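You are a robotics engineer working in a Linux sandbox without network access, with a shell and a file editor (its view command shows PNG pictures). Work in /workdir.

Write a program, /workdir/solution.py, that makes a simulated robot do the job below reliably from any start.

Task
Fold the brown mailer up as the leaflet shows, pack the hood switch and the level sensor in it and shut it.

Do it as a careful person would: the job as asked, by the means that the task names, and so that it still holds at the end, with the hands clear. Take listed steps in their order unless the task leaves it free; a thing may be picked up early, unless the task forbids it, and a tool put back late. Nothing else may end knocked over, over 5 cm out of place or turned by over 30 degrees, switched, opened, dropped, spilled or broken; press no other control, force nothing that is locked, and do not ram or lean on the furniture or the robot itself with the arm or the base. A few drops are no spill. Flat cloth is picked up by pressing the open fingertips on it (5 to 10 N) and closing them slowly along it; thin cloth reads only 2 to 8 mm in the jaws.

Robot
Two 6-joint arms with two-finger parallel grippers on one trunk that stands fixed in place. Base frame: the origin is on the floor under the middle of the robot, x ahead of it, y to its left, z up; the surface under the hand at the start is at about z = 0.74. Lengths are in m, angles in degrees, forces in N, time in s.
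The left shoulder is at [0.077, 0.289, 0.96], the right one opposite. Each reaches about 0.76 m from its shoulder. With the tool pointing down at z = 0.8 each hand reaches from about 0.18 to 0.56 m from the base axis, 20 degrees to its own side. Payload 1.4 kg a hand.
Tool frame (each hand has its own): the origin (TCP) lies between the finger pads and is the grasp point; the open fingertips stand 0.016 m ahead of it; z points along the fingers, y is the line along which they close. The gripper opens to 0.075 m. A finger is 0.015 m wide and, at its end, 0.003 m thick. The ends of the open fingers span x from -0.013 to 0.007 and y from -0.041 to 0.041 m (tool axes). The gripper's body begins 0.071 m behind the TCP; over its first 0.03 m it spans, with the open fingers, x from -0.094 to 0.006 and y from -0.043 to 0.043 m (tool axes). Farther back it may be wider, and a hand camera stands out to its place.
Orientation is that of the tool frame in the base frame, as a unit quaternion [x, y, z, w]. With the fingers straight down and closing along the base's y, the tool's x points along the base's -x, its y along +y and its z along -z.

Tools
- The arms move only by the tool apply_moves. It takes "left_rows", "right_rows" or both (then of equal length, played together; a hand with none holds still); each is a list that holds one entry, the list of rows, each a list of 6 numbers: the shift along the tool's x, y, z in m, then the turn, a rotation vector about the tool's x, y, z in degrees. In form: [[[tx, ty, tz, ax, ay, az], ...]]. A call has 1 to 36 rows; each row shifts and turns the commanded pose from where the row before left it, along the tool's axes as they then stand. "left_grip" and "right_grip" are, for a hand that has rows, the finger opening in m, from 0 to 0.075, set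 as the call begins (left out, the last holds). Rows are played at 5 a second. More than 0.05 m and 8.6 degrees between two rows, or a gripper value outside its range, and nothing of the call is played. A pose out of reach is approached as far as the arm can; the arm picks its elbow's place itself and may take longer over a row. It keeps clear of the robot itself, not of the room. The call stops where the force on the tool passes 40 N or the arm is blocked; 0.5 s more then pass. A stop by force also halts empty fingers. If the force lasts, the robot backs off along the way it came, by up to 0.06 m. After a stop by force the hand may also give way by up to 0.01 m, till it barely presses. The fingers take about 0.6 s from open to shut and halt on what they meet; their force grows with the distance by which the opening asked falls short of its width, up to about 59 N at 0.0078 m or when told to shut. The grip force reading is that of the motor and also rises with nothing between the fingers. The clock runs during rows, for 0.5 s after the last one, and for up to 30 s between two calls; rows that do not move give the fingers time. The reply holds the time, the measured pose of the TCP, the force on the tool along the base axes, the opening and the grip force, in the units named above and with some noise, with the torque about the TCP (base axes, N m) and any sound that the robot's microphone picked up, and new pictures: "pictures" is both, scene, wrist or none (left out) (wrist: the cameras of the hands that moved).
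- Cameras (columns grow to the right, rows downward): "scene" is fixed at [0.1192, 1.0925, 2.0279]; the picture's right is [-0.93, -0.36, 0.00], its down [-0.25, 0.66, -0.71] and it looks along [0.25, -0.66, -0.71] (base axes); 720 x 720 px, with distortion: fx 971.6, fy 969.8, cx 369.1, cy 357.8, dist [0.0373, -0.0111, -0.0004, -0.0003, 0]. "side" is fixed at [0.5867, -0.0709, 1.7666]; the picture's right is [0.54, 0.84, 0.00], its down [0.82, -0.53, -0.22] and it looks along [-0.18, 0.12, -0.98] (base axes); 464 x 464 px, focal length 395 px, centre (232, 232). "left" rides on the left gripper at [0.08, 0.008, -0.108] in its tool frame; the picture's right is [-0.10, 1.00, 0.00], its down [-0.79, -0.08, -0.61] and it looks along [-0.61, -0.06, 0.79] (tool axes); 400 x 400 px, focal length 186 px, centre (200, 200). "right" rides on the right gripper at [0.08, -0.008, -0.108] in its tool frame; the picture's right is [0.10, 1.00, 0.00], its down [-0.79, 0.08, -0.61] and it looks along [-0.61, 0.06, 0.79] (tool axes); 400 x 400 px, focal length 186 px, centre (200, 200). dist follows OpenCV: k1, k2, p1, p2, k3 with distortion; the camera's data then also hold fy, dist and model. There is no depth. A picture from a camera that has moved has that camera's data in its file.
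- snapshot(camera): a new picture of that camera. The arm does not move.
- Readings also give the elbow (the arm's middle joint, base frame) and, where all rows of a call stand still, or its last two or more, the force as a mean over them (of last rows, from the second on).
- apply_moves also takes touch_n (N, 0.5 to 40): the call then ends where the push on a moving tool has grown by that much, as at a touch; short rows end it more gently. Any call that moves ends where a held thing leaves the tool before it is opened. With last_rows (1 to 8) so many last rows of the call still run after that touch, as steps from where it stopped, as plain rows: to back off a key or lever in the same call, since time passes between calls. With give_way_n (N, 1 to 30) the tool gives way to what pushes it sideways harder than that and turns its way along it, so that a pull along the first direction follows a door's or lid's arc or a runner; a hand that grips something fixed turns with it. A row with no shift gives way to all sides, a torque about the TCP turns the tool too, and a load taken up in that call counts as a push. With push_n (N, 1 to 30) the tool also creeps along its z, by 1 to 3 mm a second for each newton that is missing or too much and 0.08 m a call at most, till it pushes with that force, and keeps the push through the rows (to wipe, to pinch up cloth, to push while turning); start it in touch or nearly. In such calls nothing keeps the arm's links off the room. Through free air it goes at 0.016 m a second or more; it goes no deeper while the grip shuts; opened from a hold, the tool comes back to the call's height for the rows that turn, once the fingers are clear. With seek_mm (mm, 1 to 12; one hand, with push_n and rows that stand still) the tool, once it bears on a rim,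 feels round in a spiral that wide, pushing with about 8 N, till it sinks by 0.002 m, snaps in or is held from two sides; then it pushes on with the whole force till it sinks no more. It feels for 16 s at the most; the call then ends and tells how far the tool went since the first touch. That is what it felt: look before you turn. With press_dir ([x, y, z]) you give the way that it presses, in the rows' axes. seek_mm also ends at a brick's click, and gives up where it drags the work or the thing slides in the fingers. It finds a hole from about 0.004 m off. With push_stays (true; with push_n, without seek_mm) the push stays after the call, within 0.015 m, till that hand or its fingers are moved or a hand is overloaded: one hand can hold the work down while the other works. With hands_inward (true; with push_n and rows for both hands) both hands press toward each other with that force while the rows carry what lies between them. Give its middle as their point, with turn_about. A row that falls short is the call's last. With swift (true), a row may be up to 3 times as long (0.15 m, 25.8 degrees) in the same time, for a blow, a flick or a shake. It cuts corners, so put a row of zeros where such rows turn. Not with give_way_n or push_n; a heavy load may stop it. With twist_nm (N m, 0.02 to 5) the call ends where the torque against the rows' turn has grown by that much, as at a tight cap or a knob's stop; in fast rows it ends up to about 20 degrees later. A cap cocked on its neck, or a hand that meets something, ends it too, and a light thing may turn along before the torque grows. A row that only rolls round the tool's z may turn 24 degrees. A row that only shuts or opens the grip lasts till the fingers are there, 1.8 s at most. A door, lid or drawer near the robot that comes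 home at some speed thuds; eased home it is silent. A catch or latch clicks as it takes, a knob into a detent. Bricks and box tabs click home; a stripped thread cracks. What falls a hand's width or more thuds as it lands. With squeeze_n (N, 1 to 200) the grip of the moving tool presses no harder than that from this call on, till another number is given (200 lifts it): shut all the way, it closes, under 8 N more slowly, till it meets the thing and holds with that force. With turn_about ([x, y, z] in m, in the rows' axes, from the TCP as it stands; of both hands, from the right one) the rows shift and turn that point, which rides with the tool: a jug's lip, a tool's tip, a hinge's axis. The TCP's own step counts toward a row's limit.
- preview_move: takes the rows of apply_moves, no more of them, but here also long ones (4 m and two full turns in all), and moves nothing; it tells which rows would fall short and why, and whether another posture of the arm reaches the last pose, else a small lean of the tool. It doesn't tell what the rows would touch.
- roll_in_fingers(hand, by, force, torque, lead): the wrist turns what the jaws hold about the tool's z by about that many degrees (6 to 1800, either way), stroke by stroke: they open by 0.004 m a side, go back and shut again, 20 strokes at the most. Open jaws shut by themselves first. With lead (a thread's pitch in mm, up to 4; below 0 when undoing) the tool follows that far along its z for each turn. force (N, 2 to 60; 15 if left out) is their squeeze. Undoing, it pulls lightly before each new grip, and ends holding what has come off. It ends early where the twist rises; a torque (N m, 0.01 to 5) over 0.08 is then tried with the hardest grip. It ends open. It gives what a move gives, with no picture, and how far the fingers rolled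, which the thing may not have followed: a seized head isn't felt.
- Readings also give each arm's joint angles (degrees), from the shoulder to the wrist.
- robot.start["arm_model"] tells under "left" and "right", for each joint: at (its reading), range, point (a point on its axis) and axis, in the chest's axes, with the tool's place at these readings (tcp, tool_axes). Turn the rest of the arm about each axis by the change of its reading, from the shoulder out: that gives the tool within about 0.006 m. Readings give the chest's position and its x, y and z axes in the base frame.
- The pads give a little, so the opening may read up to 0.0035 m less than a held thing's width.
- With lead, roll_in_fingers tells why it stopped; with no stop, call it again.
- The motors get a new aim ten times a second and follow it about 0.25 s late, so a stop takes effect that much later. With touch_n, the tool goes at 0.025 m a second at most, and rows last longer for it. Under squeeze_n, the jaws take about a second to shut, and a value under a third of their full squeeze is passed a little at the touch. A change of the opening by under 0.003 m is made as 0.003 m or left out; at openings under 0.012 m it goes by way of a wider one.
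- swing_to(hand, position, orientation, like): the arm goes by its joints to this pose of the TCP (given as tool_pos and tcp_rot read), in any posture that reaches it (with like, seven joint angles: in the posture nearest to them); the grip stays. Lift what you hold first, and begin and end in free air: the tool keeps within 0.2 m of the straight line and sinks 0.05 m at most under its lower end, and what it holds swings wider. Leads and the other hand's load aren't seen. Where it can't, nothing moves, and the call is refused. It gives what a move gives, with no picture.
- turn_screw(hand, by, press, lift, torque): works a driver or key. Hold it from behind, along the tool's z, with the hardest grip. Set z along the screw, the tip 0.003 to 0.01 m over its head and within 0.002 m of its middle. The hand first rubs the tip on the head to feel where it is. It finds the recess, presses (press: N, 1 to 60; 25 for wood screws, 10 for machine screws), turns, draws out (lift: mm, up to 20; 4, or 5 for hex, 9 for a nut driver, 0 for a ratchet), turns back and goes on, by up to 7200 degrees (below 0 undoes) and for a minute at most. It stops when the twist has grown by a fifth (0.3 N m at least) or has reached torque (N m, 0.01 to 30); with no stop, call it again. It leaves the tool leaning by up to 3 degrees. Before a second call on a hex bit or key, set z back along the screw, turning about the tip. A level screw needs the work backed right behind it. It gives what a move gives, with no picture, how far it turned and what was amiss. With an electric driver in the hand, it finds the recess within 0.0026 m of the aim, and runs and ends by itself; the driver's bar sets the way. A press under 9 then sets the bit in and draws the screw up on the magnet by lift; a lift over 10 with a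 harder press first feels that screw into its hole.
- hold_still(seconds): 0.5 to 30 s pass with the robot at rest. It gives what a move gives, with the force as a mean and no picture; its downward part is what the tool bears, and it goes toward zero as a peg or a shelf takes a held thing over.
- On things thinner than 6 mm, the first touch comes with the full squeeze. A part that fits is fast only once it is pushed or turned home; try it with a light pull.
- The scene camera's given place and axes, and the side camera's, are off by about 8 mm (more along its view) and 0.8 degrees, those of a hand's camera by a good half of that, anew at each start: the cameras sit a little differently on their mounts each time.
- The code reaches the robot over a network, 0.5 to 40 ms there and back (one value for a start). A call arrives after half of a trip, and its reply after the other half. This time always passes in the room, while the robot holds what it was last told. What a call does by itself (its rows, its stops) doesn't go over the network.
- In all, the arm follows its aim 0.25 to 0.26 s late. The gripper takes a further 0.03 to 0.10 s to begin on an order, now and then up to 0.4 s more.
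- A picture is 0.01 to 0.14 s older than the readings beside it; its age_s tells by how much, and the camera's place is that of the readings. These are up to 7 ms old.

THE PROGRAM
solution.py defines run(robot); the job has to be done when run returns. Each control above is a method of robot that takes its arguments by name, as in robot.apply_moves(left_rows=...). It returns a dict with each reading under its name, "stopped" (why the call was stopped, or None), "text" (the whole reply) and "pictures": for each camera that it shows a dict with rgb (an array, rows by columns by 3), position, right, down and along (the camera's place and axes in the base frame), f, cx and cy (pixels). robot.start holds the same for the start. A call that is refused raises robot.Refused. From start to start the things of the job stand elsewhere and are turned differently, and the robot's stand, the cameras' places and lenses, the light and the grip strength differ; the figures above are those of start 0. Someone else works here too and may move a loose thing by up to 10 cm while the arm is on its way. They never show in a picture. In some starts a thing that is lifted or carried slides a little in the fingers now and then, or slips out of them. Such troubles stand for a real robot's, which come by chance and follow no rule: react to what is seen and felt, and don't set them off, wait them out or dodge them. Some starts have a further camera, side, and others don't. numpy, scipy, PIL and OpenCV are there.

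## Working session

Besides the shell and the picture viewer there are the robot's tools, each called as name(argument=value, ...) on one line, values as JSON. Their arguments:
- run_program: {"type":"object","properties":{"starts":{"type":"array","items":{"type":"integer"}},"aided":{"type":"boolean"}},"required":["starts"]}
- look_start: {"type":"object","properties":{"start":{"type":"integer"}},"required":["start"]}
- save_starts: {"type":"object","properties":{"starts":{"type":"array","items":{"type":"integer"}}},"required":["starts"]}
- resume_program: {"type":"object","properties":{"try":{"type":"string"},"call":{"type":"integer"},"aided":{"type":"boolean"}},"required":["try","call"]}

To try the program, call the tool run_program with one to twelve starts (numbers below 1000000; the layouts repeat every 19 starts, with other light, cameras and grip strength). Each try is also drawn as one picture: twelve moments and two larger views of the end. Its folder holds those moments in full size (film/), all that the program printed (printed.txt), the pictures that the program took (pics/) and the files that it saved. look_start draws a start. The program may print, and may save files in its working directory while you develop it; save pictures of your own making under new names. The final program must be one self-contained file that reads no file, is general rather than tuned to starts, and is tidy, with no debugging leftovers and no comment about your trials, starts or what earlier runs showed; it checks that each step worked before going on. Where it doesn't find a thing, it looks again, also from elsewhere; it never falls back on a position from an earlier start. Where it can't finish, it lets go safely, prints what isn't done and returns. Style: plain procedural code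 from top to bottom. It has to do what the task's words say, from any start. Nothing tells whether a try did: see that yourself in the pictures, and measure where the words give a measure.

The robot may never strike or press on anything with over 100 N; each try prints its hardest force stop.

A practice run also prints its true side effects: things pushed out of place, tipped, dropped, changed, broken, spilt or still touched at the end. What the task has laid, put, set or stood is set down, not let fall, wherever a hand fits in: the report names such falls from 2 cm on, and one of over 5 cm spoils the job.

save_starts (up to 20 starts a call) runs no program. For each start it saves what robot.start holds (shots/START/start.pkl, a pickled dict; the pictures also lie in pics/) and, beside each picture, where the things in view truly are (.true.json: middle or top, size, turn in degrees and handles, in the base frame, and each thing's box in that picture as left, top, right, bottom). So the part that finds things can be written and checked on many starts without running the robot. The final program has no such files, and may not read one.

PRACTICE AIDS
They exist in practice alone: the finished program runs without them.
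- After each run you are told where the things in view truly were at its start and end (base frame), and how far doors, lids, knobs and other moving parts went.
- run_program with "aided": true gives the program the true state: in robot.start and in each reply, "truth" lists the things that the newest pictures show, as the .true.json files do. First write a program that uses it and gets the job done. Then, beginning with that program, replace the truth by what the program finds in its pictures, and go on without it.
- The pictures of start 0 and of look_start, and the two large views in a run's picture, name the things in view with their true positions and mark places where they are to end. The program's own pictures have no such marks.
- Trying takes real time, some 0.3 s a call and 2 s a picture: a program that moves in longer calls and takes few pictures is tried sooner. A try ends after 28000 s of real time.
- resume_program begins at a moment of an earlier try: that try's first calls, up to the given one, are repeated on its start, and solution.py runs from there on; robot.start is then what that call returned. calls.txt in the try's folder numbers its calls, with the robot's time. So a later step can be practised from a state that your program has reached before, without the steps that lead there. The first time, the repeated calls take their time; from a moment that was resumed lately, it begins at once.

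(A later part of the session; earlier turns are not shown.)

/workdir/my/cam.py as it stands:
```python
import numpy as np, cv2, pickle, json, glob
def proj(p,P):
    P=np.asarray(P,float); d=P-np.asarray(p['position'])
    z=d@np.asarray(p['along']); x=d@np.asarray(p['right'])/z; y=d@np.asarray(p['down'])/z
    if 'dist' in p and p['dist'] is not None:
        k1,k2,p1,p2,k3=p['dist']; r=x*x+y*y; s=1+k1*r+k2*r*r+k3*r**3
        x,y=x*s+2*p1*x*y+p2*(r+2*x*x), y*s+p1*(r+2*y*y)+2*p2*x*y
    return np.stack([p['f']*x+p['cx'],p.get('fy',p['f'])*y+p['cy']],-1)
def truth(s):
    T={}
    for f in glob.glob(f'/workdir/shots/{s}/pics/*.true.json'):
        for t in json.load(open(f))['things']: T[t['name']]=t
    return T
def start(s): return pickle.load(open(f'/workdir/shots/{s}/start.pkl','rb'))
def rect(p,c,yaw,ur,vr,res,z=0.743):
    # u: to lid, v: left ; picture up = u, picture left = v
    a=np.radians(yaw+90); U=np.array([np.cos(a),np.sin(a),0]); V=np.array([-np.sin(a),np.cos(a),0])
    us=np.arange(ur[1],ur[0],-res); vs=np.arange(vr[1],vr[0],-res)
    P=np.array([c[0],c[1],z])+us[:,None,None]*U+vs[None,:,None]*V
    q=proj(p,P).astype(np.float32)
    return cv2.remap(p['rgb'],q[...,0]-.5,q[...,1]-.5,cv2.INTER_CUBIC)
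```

```bash
cd /workdir/my; cat box.py design.py ops.py
```

```text
from calib import *
X,Y,Z=np.eye(3)
MID=0.0014
PANELS={'front':('base',-X,.049),'back':('base',X,.049),'lid':('back',X,.1042),'tuck':('lid',X,.198)}
for h,s in SIDE.items():
    PANELS.update({h+' front ear':('front',s*Y,.085),h+' back ear':('back',s*Y,.085),h+' wing':('lid',s*Y,.077),
      h+' outer':('base',s*Y,.0882),h+' top':(h+' outer',s*Y,.1432),h+' inner':(h+' top',s*Y,.1502)})
TRUE={'front':'front wall','back':'back wall','lid':'lid','tuck':'tuck flap'}
for h in HANDS: TRUE.update({h+' front ear':h+' front ear',h+' back ear':h+' back ear',h+' wing':h+' lid wing',h+' outer':h+' outer wall',h+' top':h+' wall top',h+' inner':h+' inner wall'})
def panel(name,A):
    if name=='base': return np.eye(4)
    parent,d,r=PANELS[name];R=rv(np.cross(d,Z)*np.radians(A.get(name,0)));p=d*r+Z*MID
    return panel(parent,A)@pose(p-R@p,R)
def axis(name,A): return panel(name,A)[:3,:3]@np.cross(PANELS[name][1],Z)
def grasp(p,z,y,cam,tip=(0,0,.016)):
    R=frame(y,z)
    if R[:,0]@cam<0: R=R@rz(180)
    return pose(np.asarray(p,float)-R@np.asarray(tip),R)
def true_A(): return {k:S.truth[v]['now'] for k,v in TRUE.items() if v in S.truth}
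def tips(h):
    w=S.r[h+'_gripper_width'];return '%s %s'%(where(h,(.004,-w/2,.016)),where(h,(.004,w/2,.016)))
def dry(run,M=None):
    S.dry=True;S.log=[]
    try: run(None)
    except Stuck as e: print('STUCK',e)
    for h in HANDS:
        Q=np.array([q for k,q,T in S.log if k==h])
        if len(Q): L=S.arm[h]['lim'];print(h,'margins',np.degrees(np.minimum(Q-L[:,0],L[:,1]-Q).min(0)).round(),'shelf',round(min(shelf(T,w) for k,T,w in S.cmds if k==h)*1000))

CENTRE={'base':(0,0),'front':(-76.3,0),'back':(76.7,0),'lid':(151.4,0),'tuck':(222.8,0)}
for h,s in SIDE.items(): CENTRE.update({h+' front ear':(-75,106.1*s),h+' back ear':(75,106.1*s),h+' outer':(0,116*s),h+' top':(0,146.8*s),h+' inner':(0,176.8*s),h+' wing':(151.8,96.6*s)})
def truth_pose(truth=None):
    truth=truth or S.truth;n=max(t['n'] for t in truth.values());A={k:truth[v]['now'] for k,v in TRUE.items() if v in truth};P=[];Q=[]
    for k,v in dict(TRUE,base='brown mailer').items():
        if v in truth and truth[v]['n']==n: P.append(tf(panel(k,A),np.r_[CENTRE[k],1.4]/1000)[:2]);Q.append(truth[v]['centre'][:2])
    P=np.array(P);Q=np.array(Q);p=P-P.mean(0);q=Q-Q.mean(0)
    a=np.degrees(np.arctan2((p[:,0]*q[:,1]-p[:,1]*q[:,0]).sum(),(p*q).sum()))
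    return pose([*(Q.mean(0)-rz(a)[:2,:2]@P.mean(0)),.74],rz(a)),A
def sync():
    """Dev: take the mailer's state from the truth."""
    if S.dry: return
    T,A=truth_pose()
    if not hasattr(S,'bias'): S.bias=S.M@inv(T)
    S.M=S.bias@T;S.A=A
def about(p,w): R=rv(w);return pose(p-R@p,R)
def sh(v): return pose(np.asarray(v,float))
def straddle(h,name,side,edge,tilt,cam,lean,press=18,squeeze=12,c=.010,M=.2):
    parent,d,r=PANELS[name];k=np.cross(d,Z);a0=S.A.get(name,0)
    w=min(.075,c+(edge-r)*cs(a0)[0]+.005);p=d*(r-c)+np.asarray(side)+Z*.002
    G=grasp(p+d*w/2,-Z+np.asarray(tilt),d,cam,(.004,0,.016));tip=tf(inv(G),p)
    T=lambda a,dz=0: S.M@sh(Z*dz)@about(p,k*np.radians(a))@G
    go(**{h:T(-2,.03+(edge-r)*cs(a0)[1]),h+'_grip':w},step=.035,turn=8)
    go(**{h:T(-2,.003)},step=.01)
    go(**{h:[wrench(T(-2,-.001),-2*Z,tip),wrench(T(-2,-.001),-press*Z,tip)]},step=.002);print('pressed',tips(h))
    grip(h,0.03,n=7,squeeze_n=squeeze);print(state(h),tips(h))
    for b in np.linspace(0,lean,9)[1:].reshape(4,2):
        go(**{h:[wrench(T(a),-press*Z,tip,k*M*min(1,a/25)) for a in b]},turn=8,rest=0);print(tips(h),state(h),angles().split(',t')[-1])
    snap(h)
    w=min(.075,S.r[h+'_gripper_width']+.008)
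    grip(h,w,n=4,squeeze_n=200)
    go(**{h:[T(lean),S.M@sh((Z*cs(lean)[0]-d*cs(lean)[1])*.01)@inv(S.M)@T(lean),T(lean/2,.06)]});sync();print(angles())
    snap(h)
def fold(h,name,G,a0,a1,opening=.02,squeeze=25,M=.2,N=3,back=.05):
    T=lambda a,s=0: S.M@panel(name,dict(S.A,**{name:a}))@G@sh(-Z*s)
    k=axis(name,S.A)
    go(**{h:T(a0,back),h+'_grip':opening},step=.035,turn=8)
    go(**{h:T(a0)},step=.012);print('at',where(h),angles());snap(h)
    grip(h,0.0,n=7,squeeze_n=squeeze);print(state(h),felt(h),angles())
    for a in a1:
        go(**{h:[wrench(T(b),-N*Z,(0,0,.016),k*M) for b in np.linspace(a0,a,int(abs(a-a0)/6)+2)[1:]]},turn=6);a0=a
        print(a,'err',diff(tool(h),T(a)).round(1),state(h),felt(h),angles())
    snap(h);snap('scene')
    return T
def nip(h,name,side,edge,cam,lean,t=0,press=8,squeeze=18,M=.3,steps=4,roll=-1.5):
    parent,d,r=PANELS[name];k=np.cross(d,Z);r+=.0033;c=.004
    w=c+edge-r+.004;p=d*(r-c)+np.asarray(side)+Z*.002
    G=grasp(p+d*w/2,-Z-unit(cam)*np.tan(np.radians(t)),d,cam,(.002,0,.016));tip=tf(inv(G),p)
    T=lambda a,dz=0: S.M@sh(Z*dz)@about(p,k*np.radians(a))@G
    go(**{h:T(roll,.03),h+'_grip':w},step=.035,turn=8,squeeze_n=200)
    go(**{h:T(roll,.003)},step=.01)
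    go(**{h:[wrench(T(roll,-.001),-2*Z,tip),wrench(T(roll,-.001),-press*Z,tip)]},step=.002);print('pressed',tips(h))
    grip(h,0.03,n=7,squeeze_n=squeeze);print(state(h),tips(h))
    if not S.dry: w=S.r[h+'_gripper_width']
    p=p+d*(c+edge-r+.004-w)/2*[1,1,0];tip=tf(inv(G),p)
    for b in np.linspace(0,lean,2*steps+1)[1:].reshape(steps,2):
        go(**{h:[wrench(T(a),-press*Z,tip,k*M*min(1,a/25)) for a in b]},turn=8,rest=0);print(tips(h),state(h),felt(h),angles().split(',t')[-1])
    snap(h)
    grip(h,w+.01,n=4,squeeze_n=200)
    n=Z*cs(lean)[0]-d*cs(lean)[1]
    go(**{h:[T(lean),S.M@sh(n*.015)@inv(S.M)@T(lean),S.M@sh(-d*.03)@inv(S.M)@T(lean/2,.05)]});sync();print(angles())
    snap(h)
def wedge(d): return np.interp(d,[0,.048,.059,.066,.1],[-.003,-.047,-.066,-.09,-.094])
def thick(d): return np.interp(d,[0,.012,.042,.06],[.003,.004,.012,.027])
def hand_points(w):
    P=[]
    for s in(-1,1):
        for d in(.012,.03,.048,.066,.087):
            for x in(.006,wedge(d),wedge(d)/2):
                for y in(0,thick(d)): P.append([x,s*(w/2+y),.016-d])
    P+=[[x,y,z] for x in(-.094,-.044,.006) for y in(-.045,0,.045) for z in(-.071,-.088)]
    P+=[[x,y,z] for x in(.065,.1) for y in(-.022,.022) for z in(-.128,-.095)]+[[.035,0,-.125]]
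    P+=[[-.044+.034*cs(a)[0],.034*cs(a)[1],z] for a in range(0,360,45) for z in(-.14,-.18,-.22)]
    return np.array(P)
def room(h,T,w,q=None):
    """Joint margin (degrees), clearance over the table and from the shelf (mm)."""
    q,e=ik(h,T,q);L=S.arm[h]['lim'];m=np.degrees(np.minimum(q-L[:,0],L[:,1]-q)).min() if e<5e-4 else -1000*e
    P=tf(T,hand_points(w));shelf=np.maximum(P[:,0]-.165,np.maximum(P[:,2]-.86,.79-P[:,2])).min()
    return np.array([m,(P[:,2].min()-.74)*1000,shelf*1000]),q
def along(h,poses,w):
    q=None;out=[]
    for T in poses: m,q=room(h,T,w,q);out.append(m)
    return np.min(out,0)
def shelf(T,w):
    P=tf(T,hand_points(w));return np.maximum(P[:,0]-.165,np.maximum(P[:,2]-.86,.79-P[:,2])).min()
"""Offline: clearances of the hand against the panels."""
from box import *
import cam as _cam
def mirror(P): return [(u,-v) for u,v in P[::-1]]
def whole(P): return P+mirror(P)
SHAPE={'base':whole([(-49,88),(49,88)]),
 'front':whole([(-93,0),(-94.5,5.5),(-98.5,9.5),(-104.2,11.3),(-104.2,85),(-49,85)]),
 'back':whole([(49,85),(104.2,85)]),'lid':whole([(104.2,77),(198,77)]),
 'tuck':whole([(198,73),(228,72.7),(238,69.7),(245,62.5),(247.7,52)])}
_S={' front ear':[(-102.3,85),(-101,105),(-86.5,130.3),(-56,130.3),(-52.3,127),(-52.3,85)],
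 ' back ear':[(52.3,85),(52.3,127),(56,130.3),(86.5,130.3),(101,105),(102.3,85)],
 ' outer':[(-50.3,88.2),(-50.3,143.2),(50.3,143.2),(50.3,88.2)],' top':[(-46.2,143.2),(-46.2,150.2),(46.2,150.2),(46.2,143.2)],
 ' inner':[(-46,150.2),(-43.5,204),(-9,204),(-8,207),(8,207),(9,204),(43.5,204),(46,150.2)],
 ' wing':[(107,77),(110.5,90),(118,101.5),(130,113),(147,123.5),(176,123.5),(191.5,77)]}
for k,P in _S.items(): SHAPE['left'+k]=P;SHAPE['right'+k]=mirror(P)
def cloud(P):
    P=np.array(P,np.float32);out=[]
    for a,b in zip(P,np.roll(P,-1,0)): out+=list(np.linspace(a,b,int(np.linalg.norm(b-a)/4)+2))
    for u in np.arange(P[:,0].min(),P[:,0].max(),7):
        for v in np.arange(P[:,1].min(),P[:,1].max(),7):
            if cv2.pointPolygonTest(P,(float(u),float(v)),False)>0: out.append((u,v))
    return np.c_[out,np.full(len(out),1.4)]/1000
CLOUD={k:cloud(P) for k,P in SHAPE.items()}
def hand_dist(P,w):
    x,y,z=P.T;d=.016-z;ay=abs(y)
    finger=np.max([w/2-ay,(ay-w/2-thick(d))*.93,x-.007,np.minimum((wedge(d)-x)*.72,np.maximum(.066-d,-.094-x)),-d,d-.09],0)
    body=np.max([ay-.045,x-.007,-.094-x,.085-d,d-.104],0)
    wrist=np.max([np.hypot(x+.044,y)-.032,.10-d,d-.26],0)
    camera=np.max([ay-.024,x-.1,.06-x,.108-d,d-.147],0)
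    stick=np.max([ay-.015,x-.08,-x,.125-d,d-.15],0)
    return np.min([finger,body,wrist,camera,stick],0)
def clear(G,w,A,skip=()):
    out={k:hand_dist(tf(inv(G)@panel(k,A),C),w).min()*1000-1.4 for k,C in CLOUD.items() if k not in skip}
    k=min(out,key=out.get);return out[k],k
def hands_clear(G1,w1,G2,w2):
    P=hand_points(w1);P=np.vstack([P,(P[:,None]+P[None,::3]).reshape(-1,3)[::5]/2]);P=P[hand_dist(P,w1)<.002]
    return hand_dist(tf(inv(G2)@G1,P),w2).min()*1000
def arms():
    st=_cam.start(13);S.arm={h:read_arm(st,h) for h in HANDS}
def scan(h,path,xs,ys,yaws):
    """path: (G,w) in the mailer frame; prints joint margin (shelf clearance where it is small)."""
    for x in xs:
        line='x%.2f'%x
        for y in ys:
            line+=' |y%+.2f'%y
            for a in yaws:
                M=pose([x,y,.74],rz(a));q=None;out=[]
                for G,w in path: m,q=room(h,M@G,w,q);out.append(m)
                m=np.min(out,0);line+=' %3.0f%s'%(max(m[0],-99),'s' if m[2]<3 else ' ')
        print(line)
def report(name,path):
    c=[clear(G,w,A,skip) for G,w,A,skip in path];low=min(tf(G,hand_points(w))[hand_points(w)[:,2]<0,2].min() for G,w,A,skip in path)
    print(name,'clear',' '.join('%.0f:%s'%(a,''.join(s[0] for s in k.split())) for a,k in c),'low %.0f'%(low*1000))
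from design import *
END=np.array([.003,0,.016])
def lean(*parts):
    """Direction of a tool that leans from upright toward these (direction, degrees)."""
    return unit(-Z-sum(np.asarray(d,float)*np.tan(np.radians(a)) for d,a in parts))
def load(G,F=(0,0,0),tip=END,M=(0,0,0)): return wrench(S.M@G,F,tip,M)
def local(h): return inv(S.M)@tool(h)
def stiffness(h,tip):
    T,J,_=chain(h,joints(h));Jp=J[:3]+np.cross(J[3:].T,T[:3,:3]@tip).T;R=S.M[:3,:3]
    return R.T@np.linalg.inv(Jp/STIFF@Jp.T)@R
def miss(h,G,tip): return tf(G,tip)-tf(local(h),tip)
def press(h,G,w,force,tip=END,high=.03):
    go(**{h:S.M@sh(Z*high)@G,h+'_grip':w},step=.04,turn=8,squeeze_n=200,rest=0)
    go(**{h:S.M@sh(Z*.003)@G},step=.012)
    go(**{h:[load(sh(-Z*.001)@G,-2*Z,tip),load(sh(-Z*.001)@G,-force*Z,tip)]},step=.002)
def rise(h,high=.06,way=Z):
    G=local(h);go(**{h:[load(G),S.M@sh(np.asarray(way)*high)@G]},step=.03)
def park(h): go(**{h:PARK[h]},step=.045,turn=8,rest=0)
def look(h=None):
    if S.dry: return
    snap(h or 'scene');sync();print(angles())
def drag(target,force=8,gain=1.1):
    start=S.M;e=gap(target,start);end=pose(start[:3,3]+gain*e[:3],rv(gain*e[3:])@start[:3,:3])
    u=np.clip((.33-(start[0,3]+end[0,3])/2)/start[0,0],-.075,.075);u=np.sign(u)*.075 if abs(u)>.035 else 0
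    R={h:rz(-60*SIDE[h])@ry(-15)@DOWN for h in HANDS};tip=np.array([.005,0,.016])
    def spot(h,M,dz=0): return pose(tf(M,[u,.1*SIDE[h],.0028+dz])-R[h]@tip,R[h])
    def bear(h,M,F): return spot(h,M,-.001),np.r_[F,np.cross(R[h]@tip,F)]
    go(**{h:spot(h,start,.04) for h in HANDS},left_grip=0,right_grip=0,step=.04,turn=8,rest=0,squeeze_n=200)
    go(**{h:spot(h,start,.003) for h in HANDS},step=.012)
    go(**{h:[bear(h,start,-2*Z),bear(h,start,-force*Z)] for h in HANDS},step=.002)
    far={h:(spot(h,end)-spot(h,start))[:3,3] for h in HANDS};n=int(max(map(np.linalg.norm,far.values()))/.006)+1
    way={h:[] for h in HANDS}
    for A,B in zip([start]+between(start,end,n),between(start,end,n)):
        for h in HANDS:
            d=(spot(h,B)-spot(h,A))[:3,3];way[h].append(bear(h,B,.4*force*d/max(np.linalg.norm(d),.001)-force*Z))
    go(**way,step=.05)
    go(**{h:[tool(h),sh(Z*.05)@tool(h)] for h in HANDS},step=.03)
    if S.dry: S.M=target
def bite(h,name,side,edge,cam,t=12,top=26,force=16,squeeze=10,c=.010,M=.1):
    """One fingertip holds the parent panel down while the other lifts the flap's edge."""
    parent,d,r=PANELS[name];k=np.cross(d,Z);a0=S.A.get(name,0)
    w=min(.075,c+(edge-r)*cs(a0)[0]+.005);p=d*(r-c)+np.asarray(side)+Z*.002
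    G=grasp(p+d*w/2,lean((cam,t)),d,cam,(.004,0,.016));tip=tf(inv(G),p)
    T=lambda a: about(p,k*np.radians(a))@G
    press(h,T(-2),w,force,tip,.03+(edge-r)*cs(a0)[1]);print('pressed',tips(h))
    grip(h,0.03,n=7,squeeze_n=squeeze);print(state(h),tips(h))
    for b in np.linspace(0,top,5)[1:].reshape(2,2):
        go(**{h:[load(T(a),-force*Z,tip,k*M*min(1,a/25)) for a in b]},turn=8,rest=0);print(tips(h),state(h),angles().split(',t')[-1])
    let_go(h,S.r[h+'_gripper_width']+.012)
    go(**{h:[S.M@sh(Z*.012+d*.004)@T(top),S.M@sh(Z*.06)@T(top/2)]});sync();print(angles())
def follow(h,path,tip,limit=8,gain=.6,rounds=2,tol=.004):
    """path: (G, force); pushes harder wherever the tip falls behind."""
    extra=np.zeros(3)
    for G,F in path:
        for _ in range(rounds):
            go(**{h:load(G,F+extra,tip)},step=.012,turn=5)
            e=miss(h,G,tip);extra+=gain*stiffness(h,tip)@e;extra*=min(1,limit/max(np.linalg.norm(extra),1e-9))
            if not S.dry: print((e*1000).round(0),extra.round(1),angles().split(',t')[-1])
            if np.linalg.norm(e)<tol: break
    return extra
def held(p,az,back,left,tip=END):
    """Tool with its tip at p, leaning toward the front wall and to the left, camera toward az (0 lid, 90 left)."""
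    z=lean((-X,back),(Y,left));c=np.r_[cs(az),0];return grasp(p,z,np.cross(z,c),c,tip)
def search(score,lo,hi,n=250,seed=0):
    r=np.random.default_rng(seed);lo=np.array(lo,float);hi=np.array(hi,float);best=None
    for i in range(n):
        x=r.uniform(lo,hi) if i<n//3 else np.clip(best[1]+r.normal(size=len(lo))*(hi-lo)*.15*(1.05-i/n)*r.integers(0,2,len(lo)),lo,hi)
        m=np.array(score(x));v=-np.log(np.exp(-m/3).sum())*3
        if best is None or v>best[0]: best=(v,x,m)
    print('best',best[1].round(0),best[2].round(0));return best[1]
def margins(h,M,G,w,A,skip=()):
    m,q=room(h,M@G,w);P=hand_points(w);P=P[P[:,2]<-.02]
    return [m[0],tf(G,P)[:,2].min()*1000,m[2]-10,clear(G,w,A,skip)[0]]
def sweep(h,name,point,R,tip,angles,w,k=.0105,limit=12,rounds=2):
    r=abs(np.dot(point,PANELS[name][1]))-PANELS[name][2];a0=S.A.get(name,0);path=[]
    for a in angles:
        B=panel(name,dict(S.A,**{name:a}));path.append((pose(tf(B,point)-R@tip,R),B[:3,2]*k/r*np.clip(a-a0,0,.45*a+5)))
    follow(h,path,tip,limit,rounds=rounds)
def ease(h,name,point,R,tip,angles):
    """Back along the arc, the push fading."""
    f=S.goal[h][1];way=[]
    for i,a in enumerate(angles):
        B=panel(name,dict(S.A,**{name:a}));way.append(load(pose(tf(B,point)-R@tip,R),B[:3,2]*np.linalg.norm(f[:3])*max(0,1-(i+1)/(len(angles)-1)),tip))
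    go(**{h:way},step=.006)
def lever(h,name,side,edge,cam,t,top,force=18,squeeze=10):
    """As bite, for a flap whose edge already stands clear of the table."""
    parent,d,r=PANELS[name];k=np.cross(d,Z);a0=S.A[name];c=.070-(edge-r)*cs(a0)[0];p=d*(r-c)+np.asarray(side)+Z*.002
    G=grasp(p+d*.0375,lean((cam,t)),d,cam,(.005,0,.016));tip=tf(inv(G),p)
    T=lambda a: about(p,k*np.radians(a))@G
    press(h,T(1),.075,force,tip,.02+(edge-r)*cs(a0)[1])
    grip(h,0.0,n=6,squeeze_n=squeeze);print(state(h),tips(h))
    for a in np.linspace(0,top,5)[1:]:
        w=S.r[h+'_gripper_width'];g=sh(T(a)[:3,:3]@tip*[0,1,0]*0)
        near=np.r_[tip[0],np.sign(tip[1])*max(w,.045)/2,tip[2]];B=T(a);B[:3,3]+=p-tf(B,near)
        go(**{h:load(B,-force*Z,near,k*.35*min(1,a/20))},turn=6,rest=2);print(tips(h),state(h),angles().split(',t')[-1])
    let_go(h,.075)
    B=local(h);go(**{h:[S.M@sh(-B[:3,2]*.03+d*.01)@B,S.M@sh(Z*.07)@T(top/2)]});sync();print(angles())
def crease(h,name,point,t,cam,start,tops,squeeze=35,N=6,k=.0105,back=.045):
    """Pinches a panel and turns it about its hinge."""
    parent,d,r=PANELS[name];G=grasp(np.r_[point,MID],-d-np.asarray(cam)*np.tan(np.radians(t)),Z,cam)
    T=lambda a,s=0: panel(name,dict(S.A,**{name:a}))@G@sh(-Z*s);ax=axis(name,S.A);a0=S.A.get(name,0)
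    hinge=tf(panel(parent,S.A),d*r+(np.r_[point,0]-d*(np.r_[point,0]@d)));tip=tf(inv(T(0)),hinge)
    mid=lambda a: sh(tf(T(a0),END)-tf(T(a),END))@T(a)
    go(**{h:S.M@mid(start)@sh(-Z*back),h+'_grip':.03},step=.035,turn=8,squeeze_n=200,rest=0)
    go(**{h:S.M@mid(start)},step=.012)
    grip(h,0,n=7,squeeze_n=squeeze);print(state(h),felt(h),angles());a=start;M=0
    for b in tops:
        way=[];up=b>a
        for c in np.linspace(a,b,int(abs(b-a)/6)+2)[1:]:
            m=k*min(c-a0,.45*c+5) if up else M*(c-b)/(a-b)
            way.append(load(T(c),-N*Z*(1+m),tip,ax*m))
        go(**{h:way},turn=6);M=m;a=b
        print(b,'err',diff(tool(h),S.M@T(b)).round(0),'M%.2f'%M,state(h),angles().split(',t')[-1],S.truth['brown mailer']['tilt'])
    let_go(h,.03);print(angles())
    go(**{h:S.M@T(a,back)},step=.015);sync();print(angles())
```

```bash
cd /workdir/my; cat steps.py blank.py
```

```text
from ops import *
KEEP=.61;YIELD=10
def note(*a):
    if not S.dry: print(*a,angles().split(',t')[-1]);return
    i=getattr(S,'seen',0);S.seen=len(S.cmds)
    m=min([shelf(T,w) for k,T,w in S.cmds[i:]]+[1])
    if m<.006: print('shelf %.0f at'%(m*1000),a[0])
def wait(t):
    if not S.dry: take(S.robot.hold_still(seconds=t))
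def expect(name,a):
    if S.dry: S.A[name]=a
def lift_ear(h,side,wall,top=36,force=24,squeeze=11):
    out=Y*SIDE[side];k=np.cross(out,Z);p=PANELS[wall][1]*.073+out*.078+Z*.002;w=.057
    G=grasp(p+out*w/2,lean((-X,8)),out,-X,(.004,0,.016));tip=tf(inv(G),p)
    T=lambda a: about(p,k*np.radians(a))@G
    F=lambda a: load(T(a),-force*Z-out*5,tip,k*.1*np.clip(a/10,0,1))
    press(h,T(-2),w,force,tip,.02)
    go(**{h:F(-2),h+'_grip':.02},rest=4,squeeze_n=squeeze);note(state(h),tips(h))
    for b in np.linspace(-2,top,9)[1:].reshape(2,4):
        go(**{h:[F(a) for a in b]},turn=1.8,rest=0);note(tips(h),state(h))
    let_go(h,S.r[h+'_gripper_width']+.016,2)
    go(**{h:[S.M@sh(Z*.015+out*.004)@T(top*.8),S.M@sh(Z*.06)@T(top/3)]},rest=0);expect(side+' '+wall+' ear',18)
def raise_wall(h,wall,top,t,squeeze=25,force=10):
    out=Y*SIDE[h];d=PANELS[wall][1];k=np.cross(d,Z);v=.1-t*1e-4;p=d*.0515+out*v+Z*.002;hinge=d*.049+out*v+Z*MID
    G=grasp(p+d*.025,lean((out,t)),X,out,(.004+t*1e-4,0,.016));tip=tf(inv(G),hinge);G=about(p,k*np.radians(-1.5))@G
    T=lambda a: about(hinge,k*np.radians(a))@G
    F=lambda a,m=1: load(T(a),-force*Z,tip,k*m*.38*min(1,a/12))
    press(h,T(0),.059,4,tip,.035);note('pressed',tips(h))
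    grip(h,0.02,n=3,squeeze_n=squeeze);note(state(h),tips(h))
    go(**{h:[F(a) for a in np.linspace(0,top,9)]},turn=3,rest=0);note(tips(h),state(h))
    wait(4)
    rest=KEEP*(top-YIELD)
    go(**{h:F(rest+2,0)},turn=4)
    let_go(h,.06,2);B=local(h)
    go(**{h:S.M@B@sh(-Z*.04)},rest=0);expect(wall,rest)
def ear_grasp(h,wall,a,e,t=48,r=.020,v=.117):
    d=PANELS[wall][1];out=Y*SIDE[h];G=grasp(d*(.049+r)+out*v+Z*MID,-d-out*np.tan(np.radians(t)),Z,out)
    return panel(h+' '+wall+' ear',{wall:a,h+' '+wall+' ear':e})@G
def wall_angle(h,wall):
    n=local(h)[:3,1]*np.sign(ear_grasp(h,wall,0,0)[2,1]);return np.degrees(np.arctan2(-n@PANELS[wall][1],n[2]))%360
def resume(robot,f):
    restore(robot,f)
    if S.dry: sync_dry()
    else: wait(.5);look()
def sync_dry():
    S.dry=False;sync();S.dry=True
def tipped(b): return about(X*.05,Y*np.radians(b))
def ear_angle(a): return np.interp(a,[88,120,145,153],[0,-12,-21,-32])
def pinch_ear(h,wall,start,tilt=0,w=.034):
    a0=S.A[wall];e0=S.A[h+' '+wall+' ear'];G=tipped(tilt)@ear_grasp(h,wall,start-tilt,e0)
    G[:3,3]=((tipped(tilt)@ear_grasp(h,wall,a0,e0))[:3,3]*(1 if tilt else .5)+G[:3,3]*(0 if tilt else .5))
    go(**{h:[S.M@sh(Z*.04)@G@sh(-Z*.07),S.M@G@sh(-Z*.045)],h+'_grip':w},step=.04,turn=8,squeeze_n=200,rest=0)
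    go(**{h:S.M@G},step=.012);note('at',diff(local(h),G).round(1))
    grip(h,0,2);note(state(h),'%.1f'%wall_angle(h,wall))
def bend(h,wall,top,start,tilt=0,force=7,hold=6):
    ear=h+' '+wall+' ear';a0=S.A[wall];e0=S.A[ear];d=PANELS[wall][1];k=np.cross(d,Z)
    e=lambda a: ear_angle(a)+e0*np.interp(a,[start,max(100,start+5)],[1,0])
    b=lambda a: np.interp(a,[start,start+22],[tilt,0])
    T=lambda a: tipped(b(a))@ear_grasp(h,wall,a-b(a),e(a));hinge=d*.049+Y*SIDE[h]*.085
    F=lambda a,m: load(T(a),-Z*(force*min(1,m/.3)*(1-b(a)/45)+max(0,m-.38)*25),tf(inv(T(a)),hinge),k*m)
    m=lambda a: min(.03*(a-a0),.38)+.2*np.clip((a-134)/12,0,1)
    for part in np.array_split(np.linspace(start,top,int((top-start)/5)+2),4):
        go(**{h:[F(a,m(a)) for a in part]},rest=0);note('%.0f %.1f'%(part[-1],wall_angle(h,wall)),state(h),diff(local(h),T(part[-1])).round(0))
    extra=0
    for i in range(3):
        wait(.5);err=top-wall_angle(h,wall);note('err %.1f'%err)
        if err<1: break
        extra+=err;go(**{h:F(top+extra,m(top))})
    wait(hold);note('held %.1f'%wall_angle(h,wall),felt(h))
    rest=KEEP*(top-YIELD)
    e=lambda a: min(-8,ear_angle(a));b=lambda a: 0
    go(**{h:[F(a,m(top)*(a-rest)/(top-rest)) for a in np.linspace(top,rest,9)[1:]]},turn=8);note('back %.1f'%wall_angle(h,wall),diff(local(h),T(rest)).round(0))
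    expect(wall,rest);expect(ear,-8)
    return T(rest)
def tip_back(h,tilt):
    p=tf(panel('tuck',S.A),[.222,SIDE[h]*.035,.004]);T=lambda b: held(tf(tipped(b),p),180-SIDE[h]*30,45,SIDE[h]*25)
    go(**{h:S.M@T(-10),h+'_grip':0},step=.04,turn=8,rest=0,squeeze_n=200);go(**{h:[S.M@T(b) for b in(0,tilt/2,tilt)]},step=.01);note('tipped')
    return T
def hold(h,force=12,v=.05):
    out=Y*SIDE[h];G=grasp(-X*.0735+out*v+Z*MID,X-out*np.tan(np.radians(33)),Z,out);T=lambda a: panel('front',{'front':a})@G;a0=S.A['front']
    go(**{h:S.M@T(a0)@sh(-Z*.06),h+'_grip':.03},step=.04,turn=8,rest=0,squeeze_n=200);go(**{h:S.M@T(a0)},step=.012)
    grip(h,0,2);S.held=T(88);bear(h,force);note('held',state(h))
def borne(force): return load(S.held,-Z*force,tf(inv(S.held),[-.049,S.held[1,3]*.6,0]))
def bear(h,force): go(**{h:borne(force)},step=.01)
def fold_ear(h,wall,top=150,hold=2.5):
    ear=h+' '+wall+' ear';s=SIDE[h];A=dict(S.A,front=88);e0=A[ear];point=PANELS[wall][1]*.077+Y*s*.117-Z*.003
    B=lambda a: panel(ear,dict(A,**{ear:a}))
    T=lambda a: held(tf(B(a),point),225*s,*((38,48*s) if wall=='back' else (5,40*s)))
    F=lambda a,m=1: (T(a),B(a)[:3,2]*m*np.clip(.28*(a-e0),0,3+.008*a))
    go(**{h:[S.M@T(e0-30)@sh(-Z*.08)],h+'_grip':0},step=.04,turn=8,rest=0,squeeze_n=200);go(**{h:S.M@T(e0-30)},step=.015,rest=0)
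    for part in np.array_split(np.linspace(e0-15,top,14),3):
        go(**{h:[load(*F(a)) for a in part]},step=.008,rest=0);note('%.0f'%part[-1],(miss(h,T(part[-1]),END)*1000).round(0))
    follow(h,[F(top)],END,limit=5,rounds=3,tol=.003);wait(hold);note('held')
    go(**{h:[load(*F(a,(a-75)/(top-75))) for a in np.linspace(top,75,6)[1:]]+[S.M@T(70)@sh(-Z*.08)]},step=.02,rest=0);expect(ear,80);note('done')
def carry(h,G,M):
    go(**{h:[sh(Z*.002)@tool(h),M@sh(Z*.002)@G,M@G]},step=.015,turn=4);S.M=M
def leave(h):
    let_go(h,.028,2);B=local(h);go(**{h:[S.M@B@sh(-Z*.04),S.M@sh(Z*.03)@B@sh(-Z*.08)]},rest=0)
def item_grasp(h,p,across,t=0):
    """Tool pose over a thing at p, closing along that direction."""
    home=unit((np.array([.06,.3*SIDE[h],0])-p)*[1,1,0]);cam=np.cross(Z,across);cam*=np.sign(cam@home)
    return grasp(p,lean((cam,t)),across,cam,(.002,0,.016))
def shift_item(h,name,to):
    t=S.truth[name];p=np.r_[t['centre'][:2],.744];across=np.r_[cs(t['yaw']+90),0];G=item_grasp(h,p,across)
    go(**{h:sh(Z*.06)@G,h+'_grip':.072},step=.045,turn=8,squeeze_n=200,rest=0);go(**{h:G},step=.015)
    grip(h,0,n=5,squeeze_n=20);note(state(h))
    H=sh(np.r_[to-p[:2],0])@G
    go(**{h:[sh(Z*.03)@G,sh(Z*.03)@H]},step=.025,rest=0);go(**{h:H},step=.01);note(state(h))
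    let_go(h,.072,2);go(**{h:sh(Z*.08)@H},rest=0)
import sys; sys.path.insert(0,'/workdir/my')
from lib import *; from cam import *
from scipy.ndimage import map_coordinates
half=[(-93,0),(-94.5,5.5),(-98.5,9.5),(-104.2,11.3),(-104.2,85),(-102.3,85),(-101,105),(-86.5,130.3),(-56,130.3),(-52.3,127),(-52.3,85),(-50.3,85),(-50.3,144.5),(-46.2,144.5),(-43.5,204),(-9,204),(-8,207),(8,207),(9,204),(43.5,204),(46.2,144.5),(50.3,144.5),(50.3,85),(52.3,85),(52.3,127),(56,130.3),(86.5,130.3),(101,105),(102.3,85),(104.2,85),(107,78),(110.5,90),(118,101.5),(130,113),(147,123.5),(176,123.5),(191.5,78.3),(199.5,78),(199.5,73),(228,72.7),(238,69.7),(245,62.5),(247.7,52),(247.7,0)]
OUT=np.array(half+[(u,-v) for u,v in half[-2:0:-1]])/1000
def camT(p): return pose(p['position'],Rot.from_matrix(np.c_[p['right'],p['down'],p['along']]).as_matrix())
def pix(p,X):
    x=X[...,0]/X[...,2];y=X[...,1]/X[...,2]
    if p.get('dist') is not None:
        k1,k2,p1,p2,k3=p['dist']; r=x*x+y*y; s=1+k1*r+k2*r*r+k3*r**3
        x,y=x*s+2*p1*x*y+p2*(r+2*x*x), y*s+p1*(r+2*y*y)+2*p2*x*y
    return np.stack([p['f']*x+p['cx']-.5,p.get('fy',p['f'])*y+p['cy']-.5],-1)
def tf(T,P): return P@T[:3,:3].T+T[:3,3]
def loadpic(f):
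    p=json.load(open(f.replace('.png','.json')));p['rgb']=cv2.imread(f)[...,::-1].copy();return p
def brown(rgb):
    f=cv2.GaussianBlur(rgb.astype(np.float32),(0,0),0.6)+6
    return np.log(f[...,0]/f[...,1])+0.5*np.log(f[...,1]/f[...,2]),f.mean(2)
def samples(poly,ds=0.004):
    P=[];N=[]
    for a,b in zip(poly,np.roll(poly,-1,0)):
        L=np.linalg.norm(b-a)
        if L<0.008 or (abs(abs(a[0])-.051)<.002 and abs(abs(b[0])-.051)<.002 and 0): continue
        for t in np.linspace(0.002,L-0.002,max(1,int(L/ds))):
            p=a+(b-a)*t/L
            if abs(abs(p[0])-.051)<.002 and abs(p[1])<.131: continue
            P.append(p);N.append([-(b-a)[1]/L,(b-a)[0]/L])
    return np.array(P),np.array(N)
def fitflat(p,T,ranges=(25,15,8,4,3,2),th=0.0028):
    # T: blank in camera ; blank z=0 top face
    B,I=brown(p['rgb']);P,N=samples(OUT);h,w=I.shape
    for R in ranges:
        c=inv(T)[:3,3]
        z=np.where(((c[:2]-P)*N).sum(1)>0,-th,0)
        X=tf(T,np.c_[P,z]);q=pix(p,X);t=pix(p,tf(T,np.c_[P+np.c_[N[:,1],-N[:,0]]*1e-3,z]))-q;t/=np.linalg.norm(t,axis=1)[:,None]
        n=np.c_[-t[:,1],t[:,0]];n*=np.sign(((pix(p,tf(T,np.c_[P+N*1e-3,z]))-q)*n).sum(1))[:,None]
        s=np.arange(-R-2,R+2.1,0.5);Q=q[:,None]+s[None,:,None]*n[:,None]
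        b=map_coordinates(B,[Q[...,1],Q[...,0]],order=1,cval=np.nan);i=map_coordinates(I,[Q[...,1],Q[...,0]],order=1,cval=np.nan)
        if R>4: g=(b[:,:-8]-b[:,8:]);g[(i[:,8:]<70)]=0;thr=0.12
        else: g=(i[:,6:-2]-i[:,2:-6])/i[:,8:]*(i[:,8:]>70);thr=0.08
        g=np.nan_to_num(g);k=g.argmax(1);ar=np.arange(len(k));ok=(g.max(1)>thr)&(X[:,2]>0.02)&(k>0)&(k<g.shape[1]-1)
        k=np.clip(k,1,g.shape[1]-2);a_,b_,c_=g[ar,k-1],g[ar,k],g[ar,k+1]
        d=s[4:-4][k]+0.25*(a_-c_)/np.minimum(a_-2*b_+c_,-1e-9)
        Jm=np.stack([((pix(p,X+e*1e-5)-q)*n).sum(1)/1e-5 for e in np.eye(3)],1);Jm=np.c_[Jm,np.cross(X-T[:3,3],Jm)]
        x=np.zeros(6)
        for it in range(8):
            wt=ok/(1+((d-Jm@x)/(R/5))**2)
            x=np.linalg.solve((Jm.T*wt)@Jm+np.diag([1e3]*3+[1e2]*3)*R,(Jm.T*wt)@d)
        T=pose(T[:3,3]+x[:3],rv(x[3:])@T[:3,:3])
    res=(d-Jm@x)[ok]
    return T,ok.sum(),np.median(abs(res))
def Tblank(m): return pose([m['centre'][0],m['centre'][1],0.7428],rz(m['yaw']+90))
def rectify(p,T,res=0.0002,ur=(-.115,.26),vr=(-.215,.215)):
    us=np.arange(ur[1],ur[0],-res); vs=np.arange(vr[1],vr[0],-res)
    P=np.stack([us[:,None]+0*vs,0*us[:,None]+vs,0*us[:,None]*vs],-1)
    q=pix(p,tf(T,P)).astype(np.float32)
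    return cv2.remap(p['rgb'],q[...,0],q[...,1],cv2.INTER_CUBIC)
def tip_px(grey,side):
    # apex of the dark finger on that side of the picture
    x0=125 if side<0 else 225;K=4
    g=cv2.resize(grey[140:215,x0:x0+55].astype(np.float32),None,fx=K,fy=K,interpolation=cv2.INTER_CUBIC)
    dark=np.percentile(g,3);bright=np.median(g[:60])
    m=(g<(dark+bright)/2).astype(np.uint8)
    n,lab,st,_=cv2.connectedComponentsWithStats(m);k=1+np.argmax(st[1:,4]*(st[1:,1]+st[1:,3]==m.shape[0]))
    ys,xs=np.nonzero(lab==k);y0=ys.min();sel=ys<y0+5*K
    return np.array([x0+(xs[sel].mean()+.5)/K-.5,140+(ys[sel].mean()+.5)/K-.5-3]),bright/max(dark,1)
def ray(p,q): return np.array([(q[0]+.5-p['cx'])/p['f'],(q[1]+.5-p['cy'])/p['f'],1])
def tips_in_cam(p,grey,ydir,sep):
    a,b=[ray(p,tip_px(grey,s)[0]) for s in(-1,1)]
    t=np.linalg.lstsq(np.c_[-a,b],ydir*sep,rcond=None)[0]
    return (a*t[0]+b*t[1])/2,np.linalg.norm(b*t[1]-a*t[0]-ydir*sep)
```

View /workdir/start0/pics/000_scene.png

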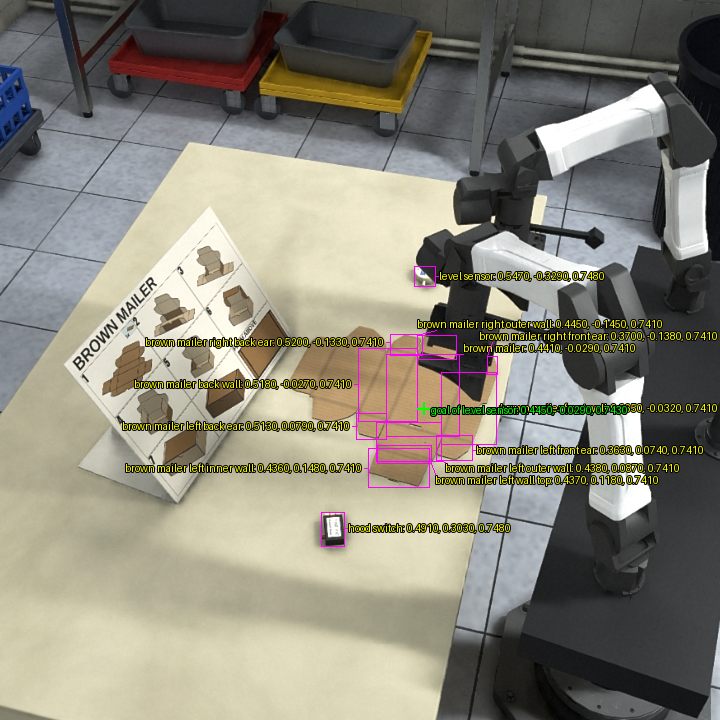

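```bash
cd /workdir; ls runs/047_start13 runs/046_start13 runs/046_start13/st | head -150; ls runs; ls pics | head; ls shots/13 shots/13/pics; cat runs/046_start13/calls.txt | tail -5; nproc; free -g
```

```text
runs/046_start13:
calls.txt
film.png
printed.txt
solution.py
st

runs/046_start13/st:
100.pkl
101.pkl
102.pkl
103.pkl
104.pkl
105.pkl
69.pkl
70.pkl
71.pkl
72.pkl
73.pkl
74.pkl
75.pkl
76.pkl
77.pkl
78.pkl
79.pkl
80.pkl
81.pkl
82.pkl
83.pkl
84.pkl
85.pkl
86.pkl
87.pkl
88.pkl
89.pkl
90.pkl
91.pkl
92.pkl
93.pkl
94.pkl
95.pkl
96.pkl
97.pkl
98.pkl
99.pkl

runs/047_start13:
calls.txt
film.png
printed.txt
solution.py
st
002_start0
003_start13
004_start0
004_start13
004_start9
005_start0
005_start13
005_start4
006_start13
007_start13
008_start13
009_start13
010_start13
011_start13
012_start13
013_start13
014_start13
015_start13
016_start13
017_start13
018_start13
019_start13
020_start13
021_start13
022_start13
023_start13
024_start13
025_start13
026_start13
027_start13
028_start13
029_start13
030_start13
031_start13
032_start13
033_start13
034_start13
035_start13
036_start13
037_start13
038_start13
039_start13
040_start13
041_start13
042_start13
043_start13
044_start13
045_start13
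046_start13
047_start13
shots/13:
pics
start.pkl

shots/13/pics:
000_left.json
000_left.png
000_left.true.json
000_right.json
000_right.png
000_right.true.json
000_scene.json
000_scene.png
000_scene.true.json
000_side.json
000_side.png
000_side.true.json
101 183.4 s apply_moves
102 185.0 s apply_moves
103 185.0 s snapshot
104 188.5 s apply_moves
105 188.5 s snapshot
2
               total        used        free      shared  buff/cache   available
Mem:               3           0           3           0           0           3
Swap:              0           0           0
```

resume_program(try="runs/046_start13", call=105, aided=true)

```text
start 13: the program crashed; ended at 190 s after 2 calls; force stops 0; side effects: none; picture: runs/048_start13/film.png
truly, at the start (base frame, m): brown mailer middle [0.34, -0.037, 0.741], turned -93.0 degrees; hood switch middle [0.396, 0.359, 0.748], turned -58.0 degrees; brown mailer inside top [0.344, -0.037, 0.743], turned -93.0 degrees; level sensor middle [0.442, -0.24, 0.748], turned -94.0 degrees; brown mailer right wall top middle [0.332, -0.184, 0.741], turned to -0.0 degrees (shut 90.0, open 0.0); brown mailer right outer wall middle [0.334, -0.153, 0.741], turned to -0.0 degrees (shut 90.0, open 0.0); brown mailer right inner wall middle [0.331, -0.214, 0.741], turned to -0.0 degrees (shut 90.0, open 0.0); brown mailer right back ear middle [0.409, -0.147, 0.741], turned to 0.0 degrees (shut 90.0, open 0.0); brown mailer right front ear middle [0.259, -0.139, 0.741], turned to -0.0 degrees (shut 90.0, open 0.0); brown mailer right lid wing middle [0.486, -0.142, 0.741], turned to 0.0 degrees (shut 90.0, open 0.0); brown mailer back wall middle [0.417, -0.041, 0.741], turned to -0.0 degrees (shut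 90.0, open 0.0); brown mailer left front ear middle [0.271, 0.073, 0.741], turned to -0.0 degrees (shut 90.0, open 0.0); brown mailer front wall middle [0.264, -0.033, 0.741], turned to 0.0 degrees (shut 90.0, open 0.0); brown mailer left outer wall middle [0.346, 0.079, 0.741], turned to -0.0 degrees (shut 90.0, open 0.0); brown mailer left wall top middle [0.348, 0.11, 0.741], turned to -0.0 degrees (shut 90.0, open 0.0); brown mailer left inner wall middle [0.349, 0.139, 0.741], turned to -0.0 degrees (shut 90.0, open 0.0)
truly, at the end (base frame, m): brown mailer middle [0.369, -0.02, 0.741], turned -103.0 degrees; hood switch middle [0.396, 0.359, 0.748], turned -58.0 degrees; brown mailer inside top [0.372, -0.021, 0.743], turned -103.0 degrees; level sensor middle [0.362, -0.448, 0.748], turned -95.0 degrees; brown mailer right inner wall middle [0.328, -0.192, 0.742], turned to -0.4 degrees (shut 90.0, open 0.0); brown mailer right wall top middle [0.335, -0.163, 0.742], turned to -0.0 degrees (shut 90.0, open 0.0); brown mailer right lid wing middle [0.427, -0.133, 0.839], turned to 0.0 degrees (shut 90.0, open 0.0); brown mailer right back ear middle [0.404, -0.136, 0.765], turned to -12.0 degrees (shut 90.0, open 0.0); brown mailer right outer wall middle [0.342, -0.133, 0.742], turned to 0.2 degrees (shut 90.0, open 0.0); brown mailer right front ear middle [0.29, -0.11, 0.767], turned to -1.3 degrees (shut 90.0, open 0.0); brown mailer left inner wall middle [0.409, 0.153, 0.743], turned to 1.1 degrees (shut 90.0, open 0.0); brown mailer left front ear middle [0.333, 0.097, 0.765], turned to -17.8 degrees (shut 90.0, open 0.0); brown mailer left wall top middle [0.402, 0.123, 0.742], turned to 0.2 degrees (shut 90.0, open 0.0); brown mailer left outer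 wall middle [0.395, 0.093, 0.742], turned to 0.7 degrees (shut 90.0, open 0.0); brown mailer tuck flap middle [0.471, -0.044, 0.906], turned to -0.0 degrees (shut 90.0, open 0.0); brown mailer lid middle [0.449, -0.038, 0.838], turned to -0.4 degrees (shut 90.0, open 0.0)
truly, parts that move: brown mailer right wall top turns from 90 (shut) to 0 (open) degrees: -0 at the start, -0 to 0.8 on the way, -0 at the end; brown mailer right outer wall turns from 90 (shut) to 0 (open) degrees: -0 at the start, -0 to 0.7 on the way, 0.2 at the end; brown mailer right inner wall turns from 90 (shut) to 0 (open) degrees: -0 at the start, -0.4 to -0 on the way, -0.4 at the end; brown mailer right back ear turns from 90 (shut) to 0 (open) degrees: 0 at the start, -14.8 to 0 on the way, -12 at the end; brown mailer right front ear turns from 90 (shut) to 0 (open) degrees: -0 at the start, -2 to 2.1 on the way, -1.3 at the end; brown mailer right lid wing turns from 90 (shut) to 0 (open) degrees: 0 at the start, 0 to 0 on the way, 0 at the end; brown mailer back wall turns from 90 (shut) to 0 (open) degrees: -0 at the start, -0 to 148 on the way, 71.2 at the end; brown mailer left front ear turns from 90 (shut) to 0 (open) degrees: -0 at the start, -52.5 to 1.3 on the way, -17.8 at the end
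#107 M[369, -20, 741],-103.0,t0 F=77? B=69? lfe=-18 rfe=-1 lbe=-2? rbe=-12 lo=1 li=1 lw=-28?
Traceback (most recent call last):
  File "solution.py", line 6, in run
    pinch_ear(h,wall,69);T=lambda a: ear_grasp(h,wall,a,0);hinge=X*.049+Y*.085
    ~~~~~~~~~^^^^^^^^^^^
  File "/workdir/my/steps.py", line 52, in pinch_ear
    go(**{h:[S.M@sh(Z*.04)@G@sh(-Z*.07),S.M@G@sh(-Z*.045)],h+'_grip':w},step=.04,turn=8,squeeze_n=200,rest=0)
    ~~^^^^^^^^^^^^^^^^^^^^^^^^^^^^^^^^^^^^^^^^^^^^^^^^^^^^^^^^^^^^^^^^^^^^^^^^^^^^^^^^^^^^^^^^^^^^^^^^^^^^^^^
  File "/workdir/my/core.py", line 133, in go
    P={h:aims(h,t if isinstance(t,list) else [t],step,turn) for h,t in(('left',left),('right',right)) if t is not None}
         ~~~~^^^^^^^^^^^^^^^^^^^^^^^^^^^^^^^^^^^^^^^^^^^^^^
  File "/workdir/my/core.py", line 123, in aims
    if err>1e-3: raise Stuck('IK %s %.4f %s'%(h,err,np.degrees(b).round()))
                 ^^^^^^^^^^^^^^^^^^^^^^^^^^^^^^^^^^^^^^^^^^^^^^^^^^^^^^^^^^
core.Stuck: IK left 0.0784 [  9.  70.  30.  88.  45. -89.]
```

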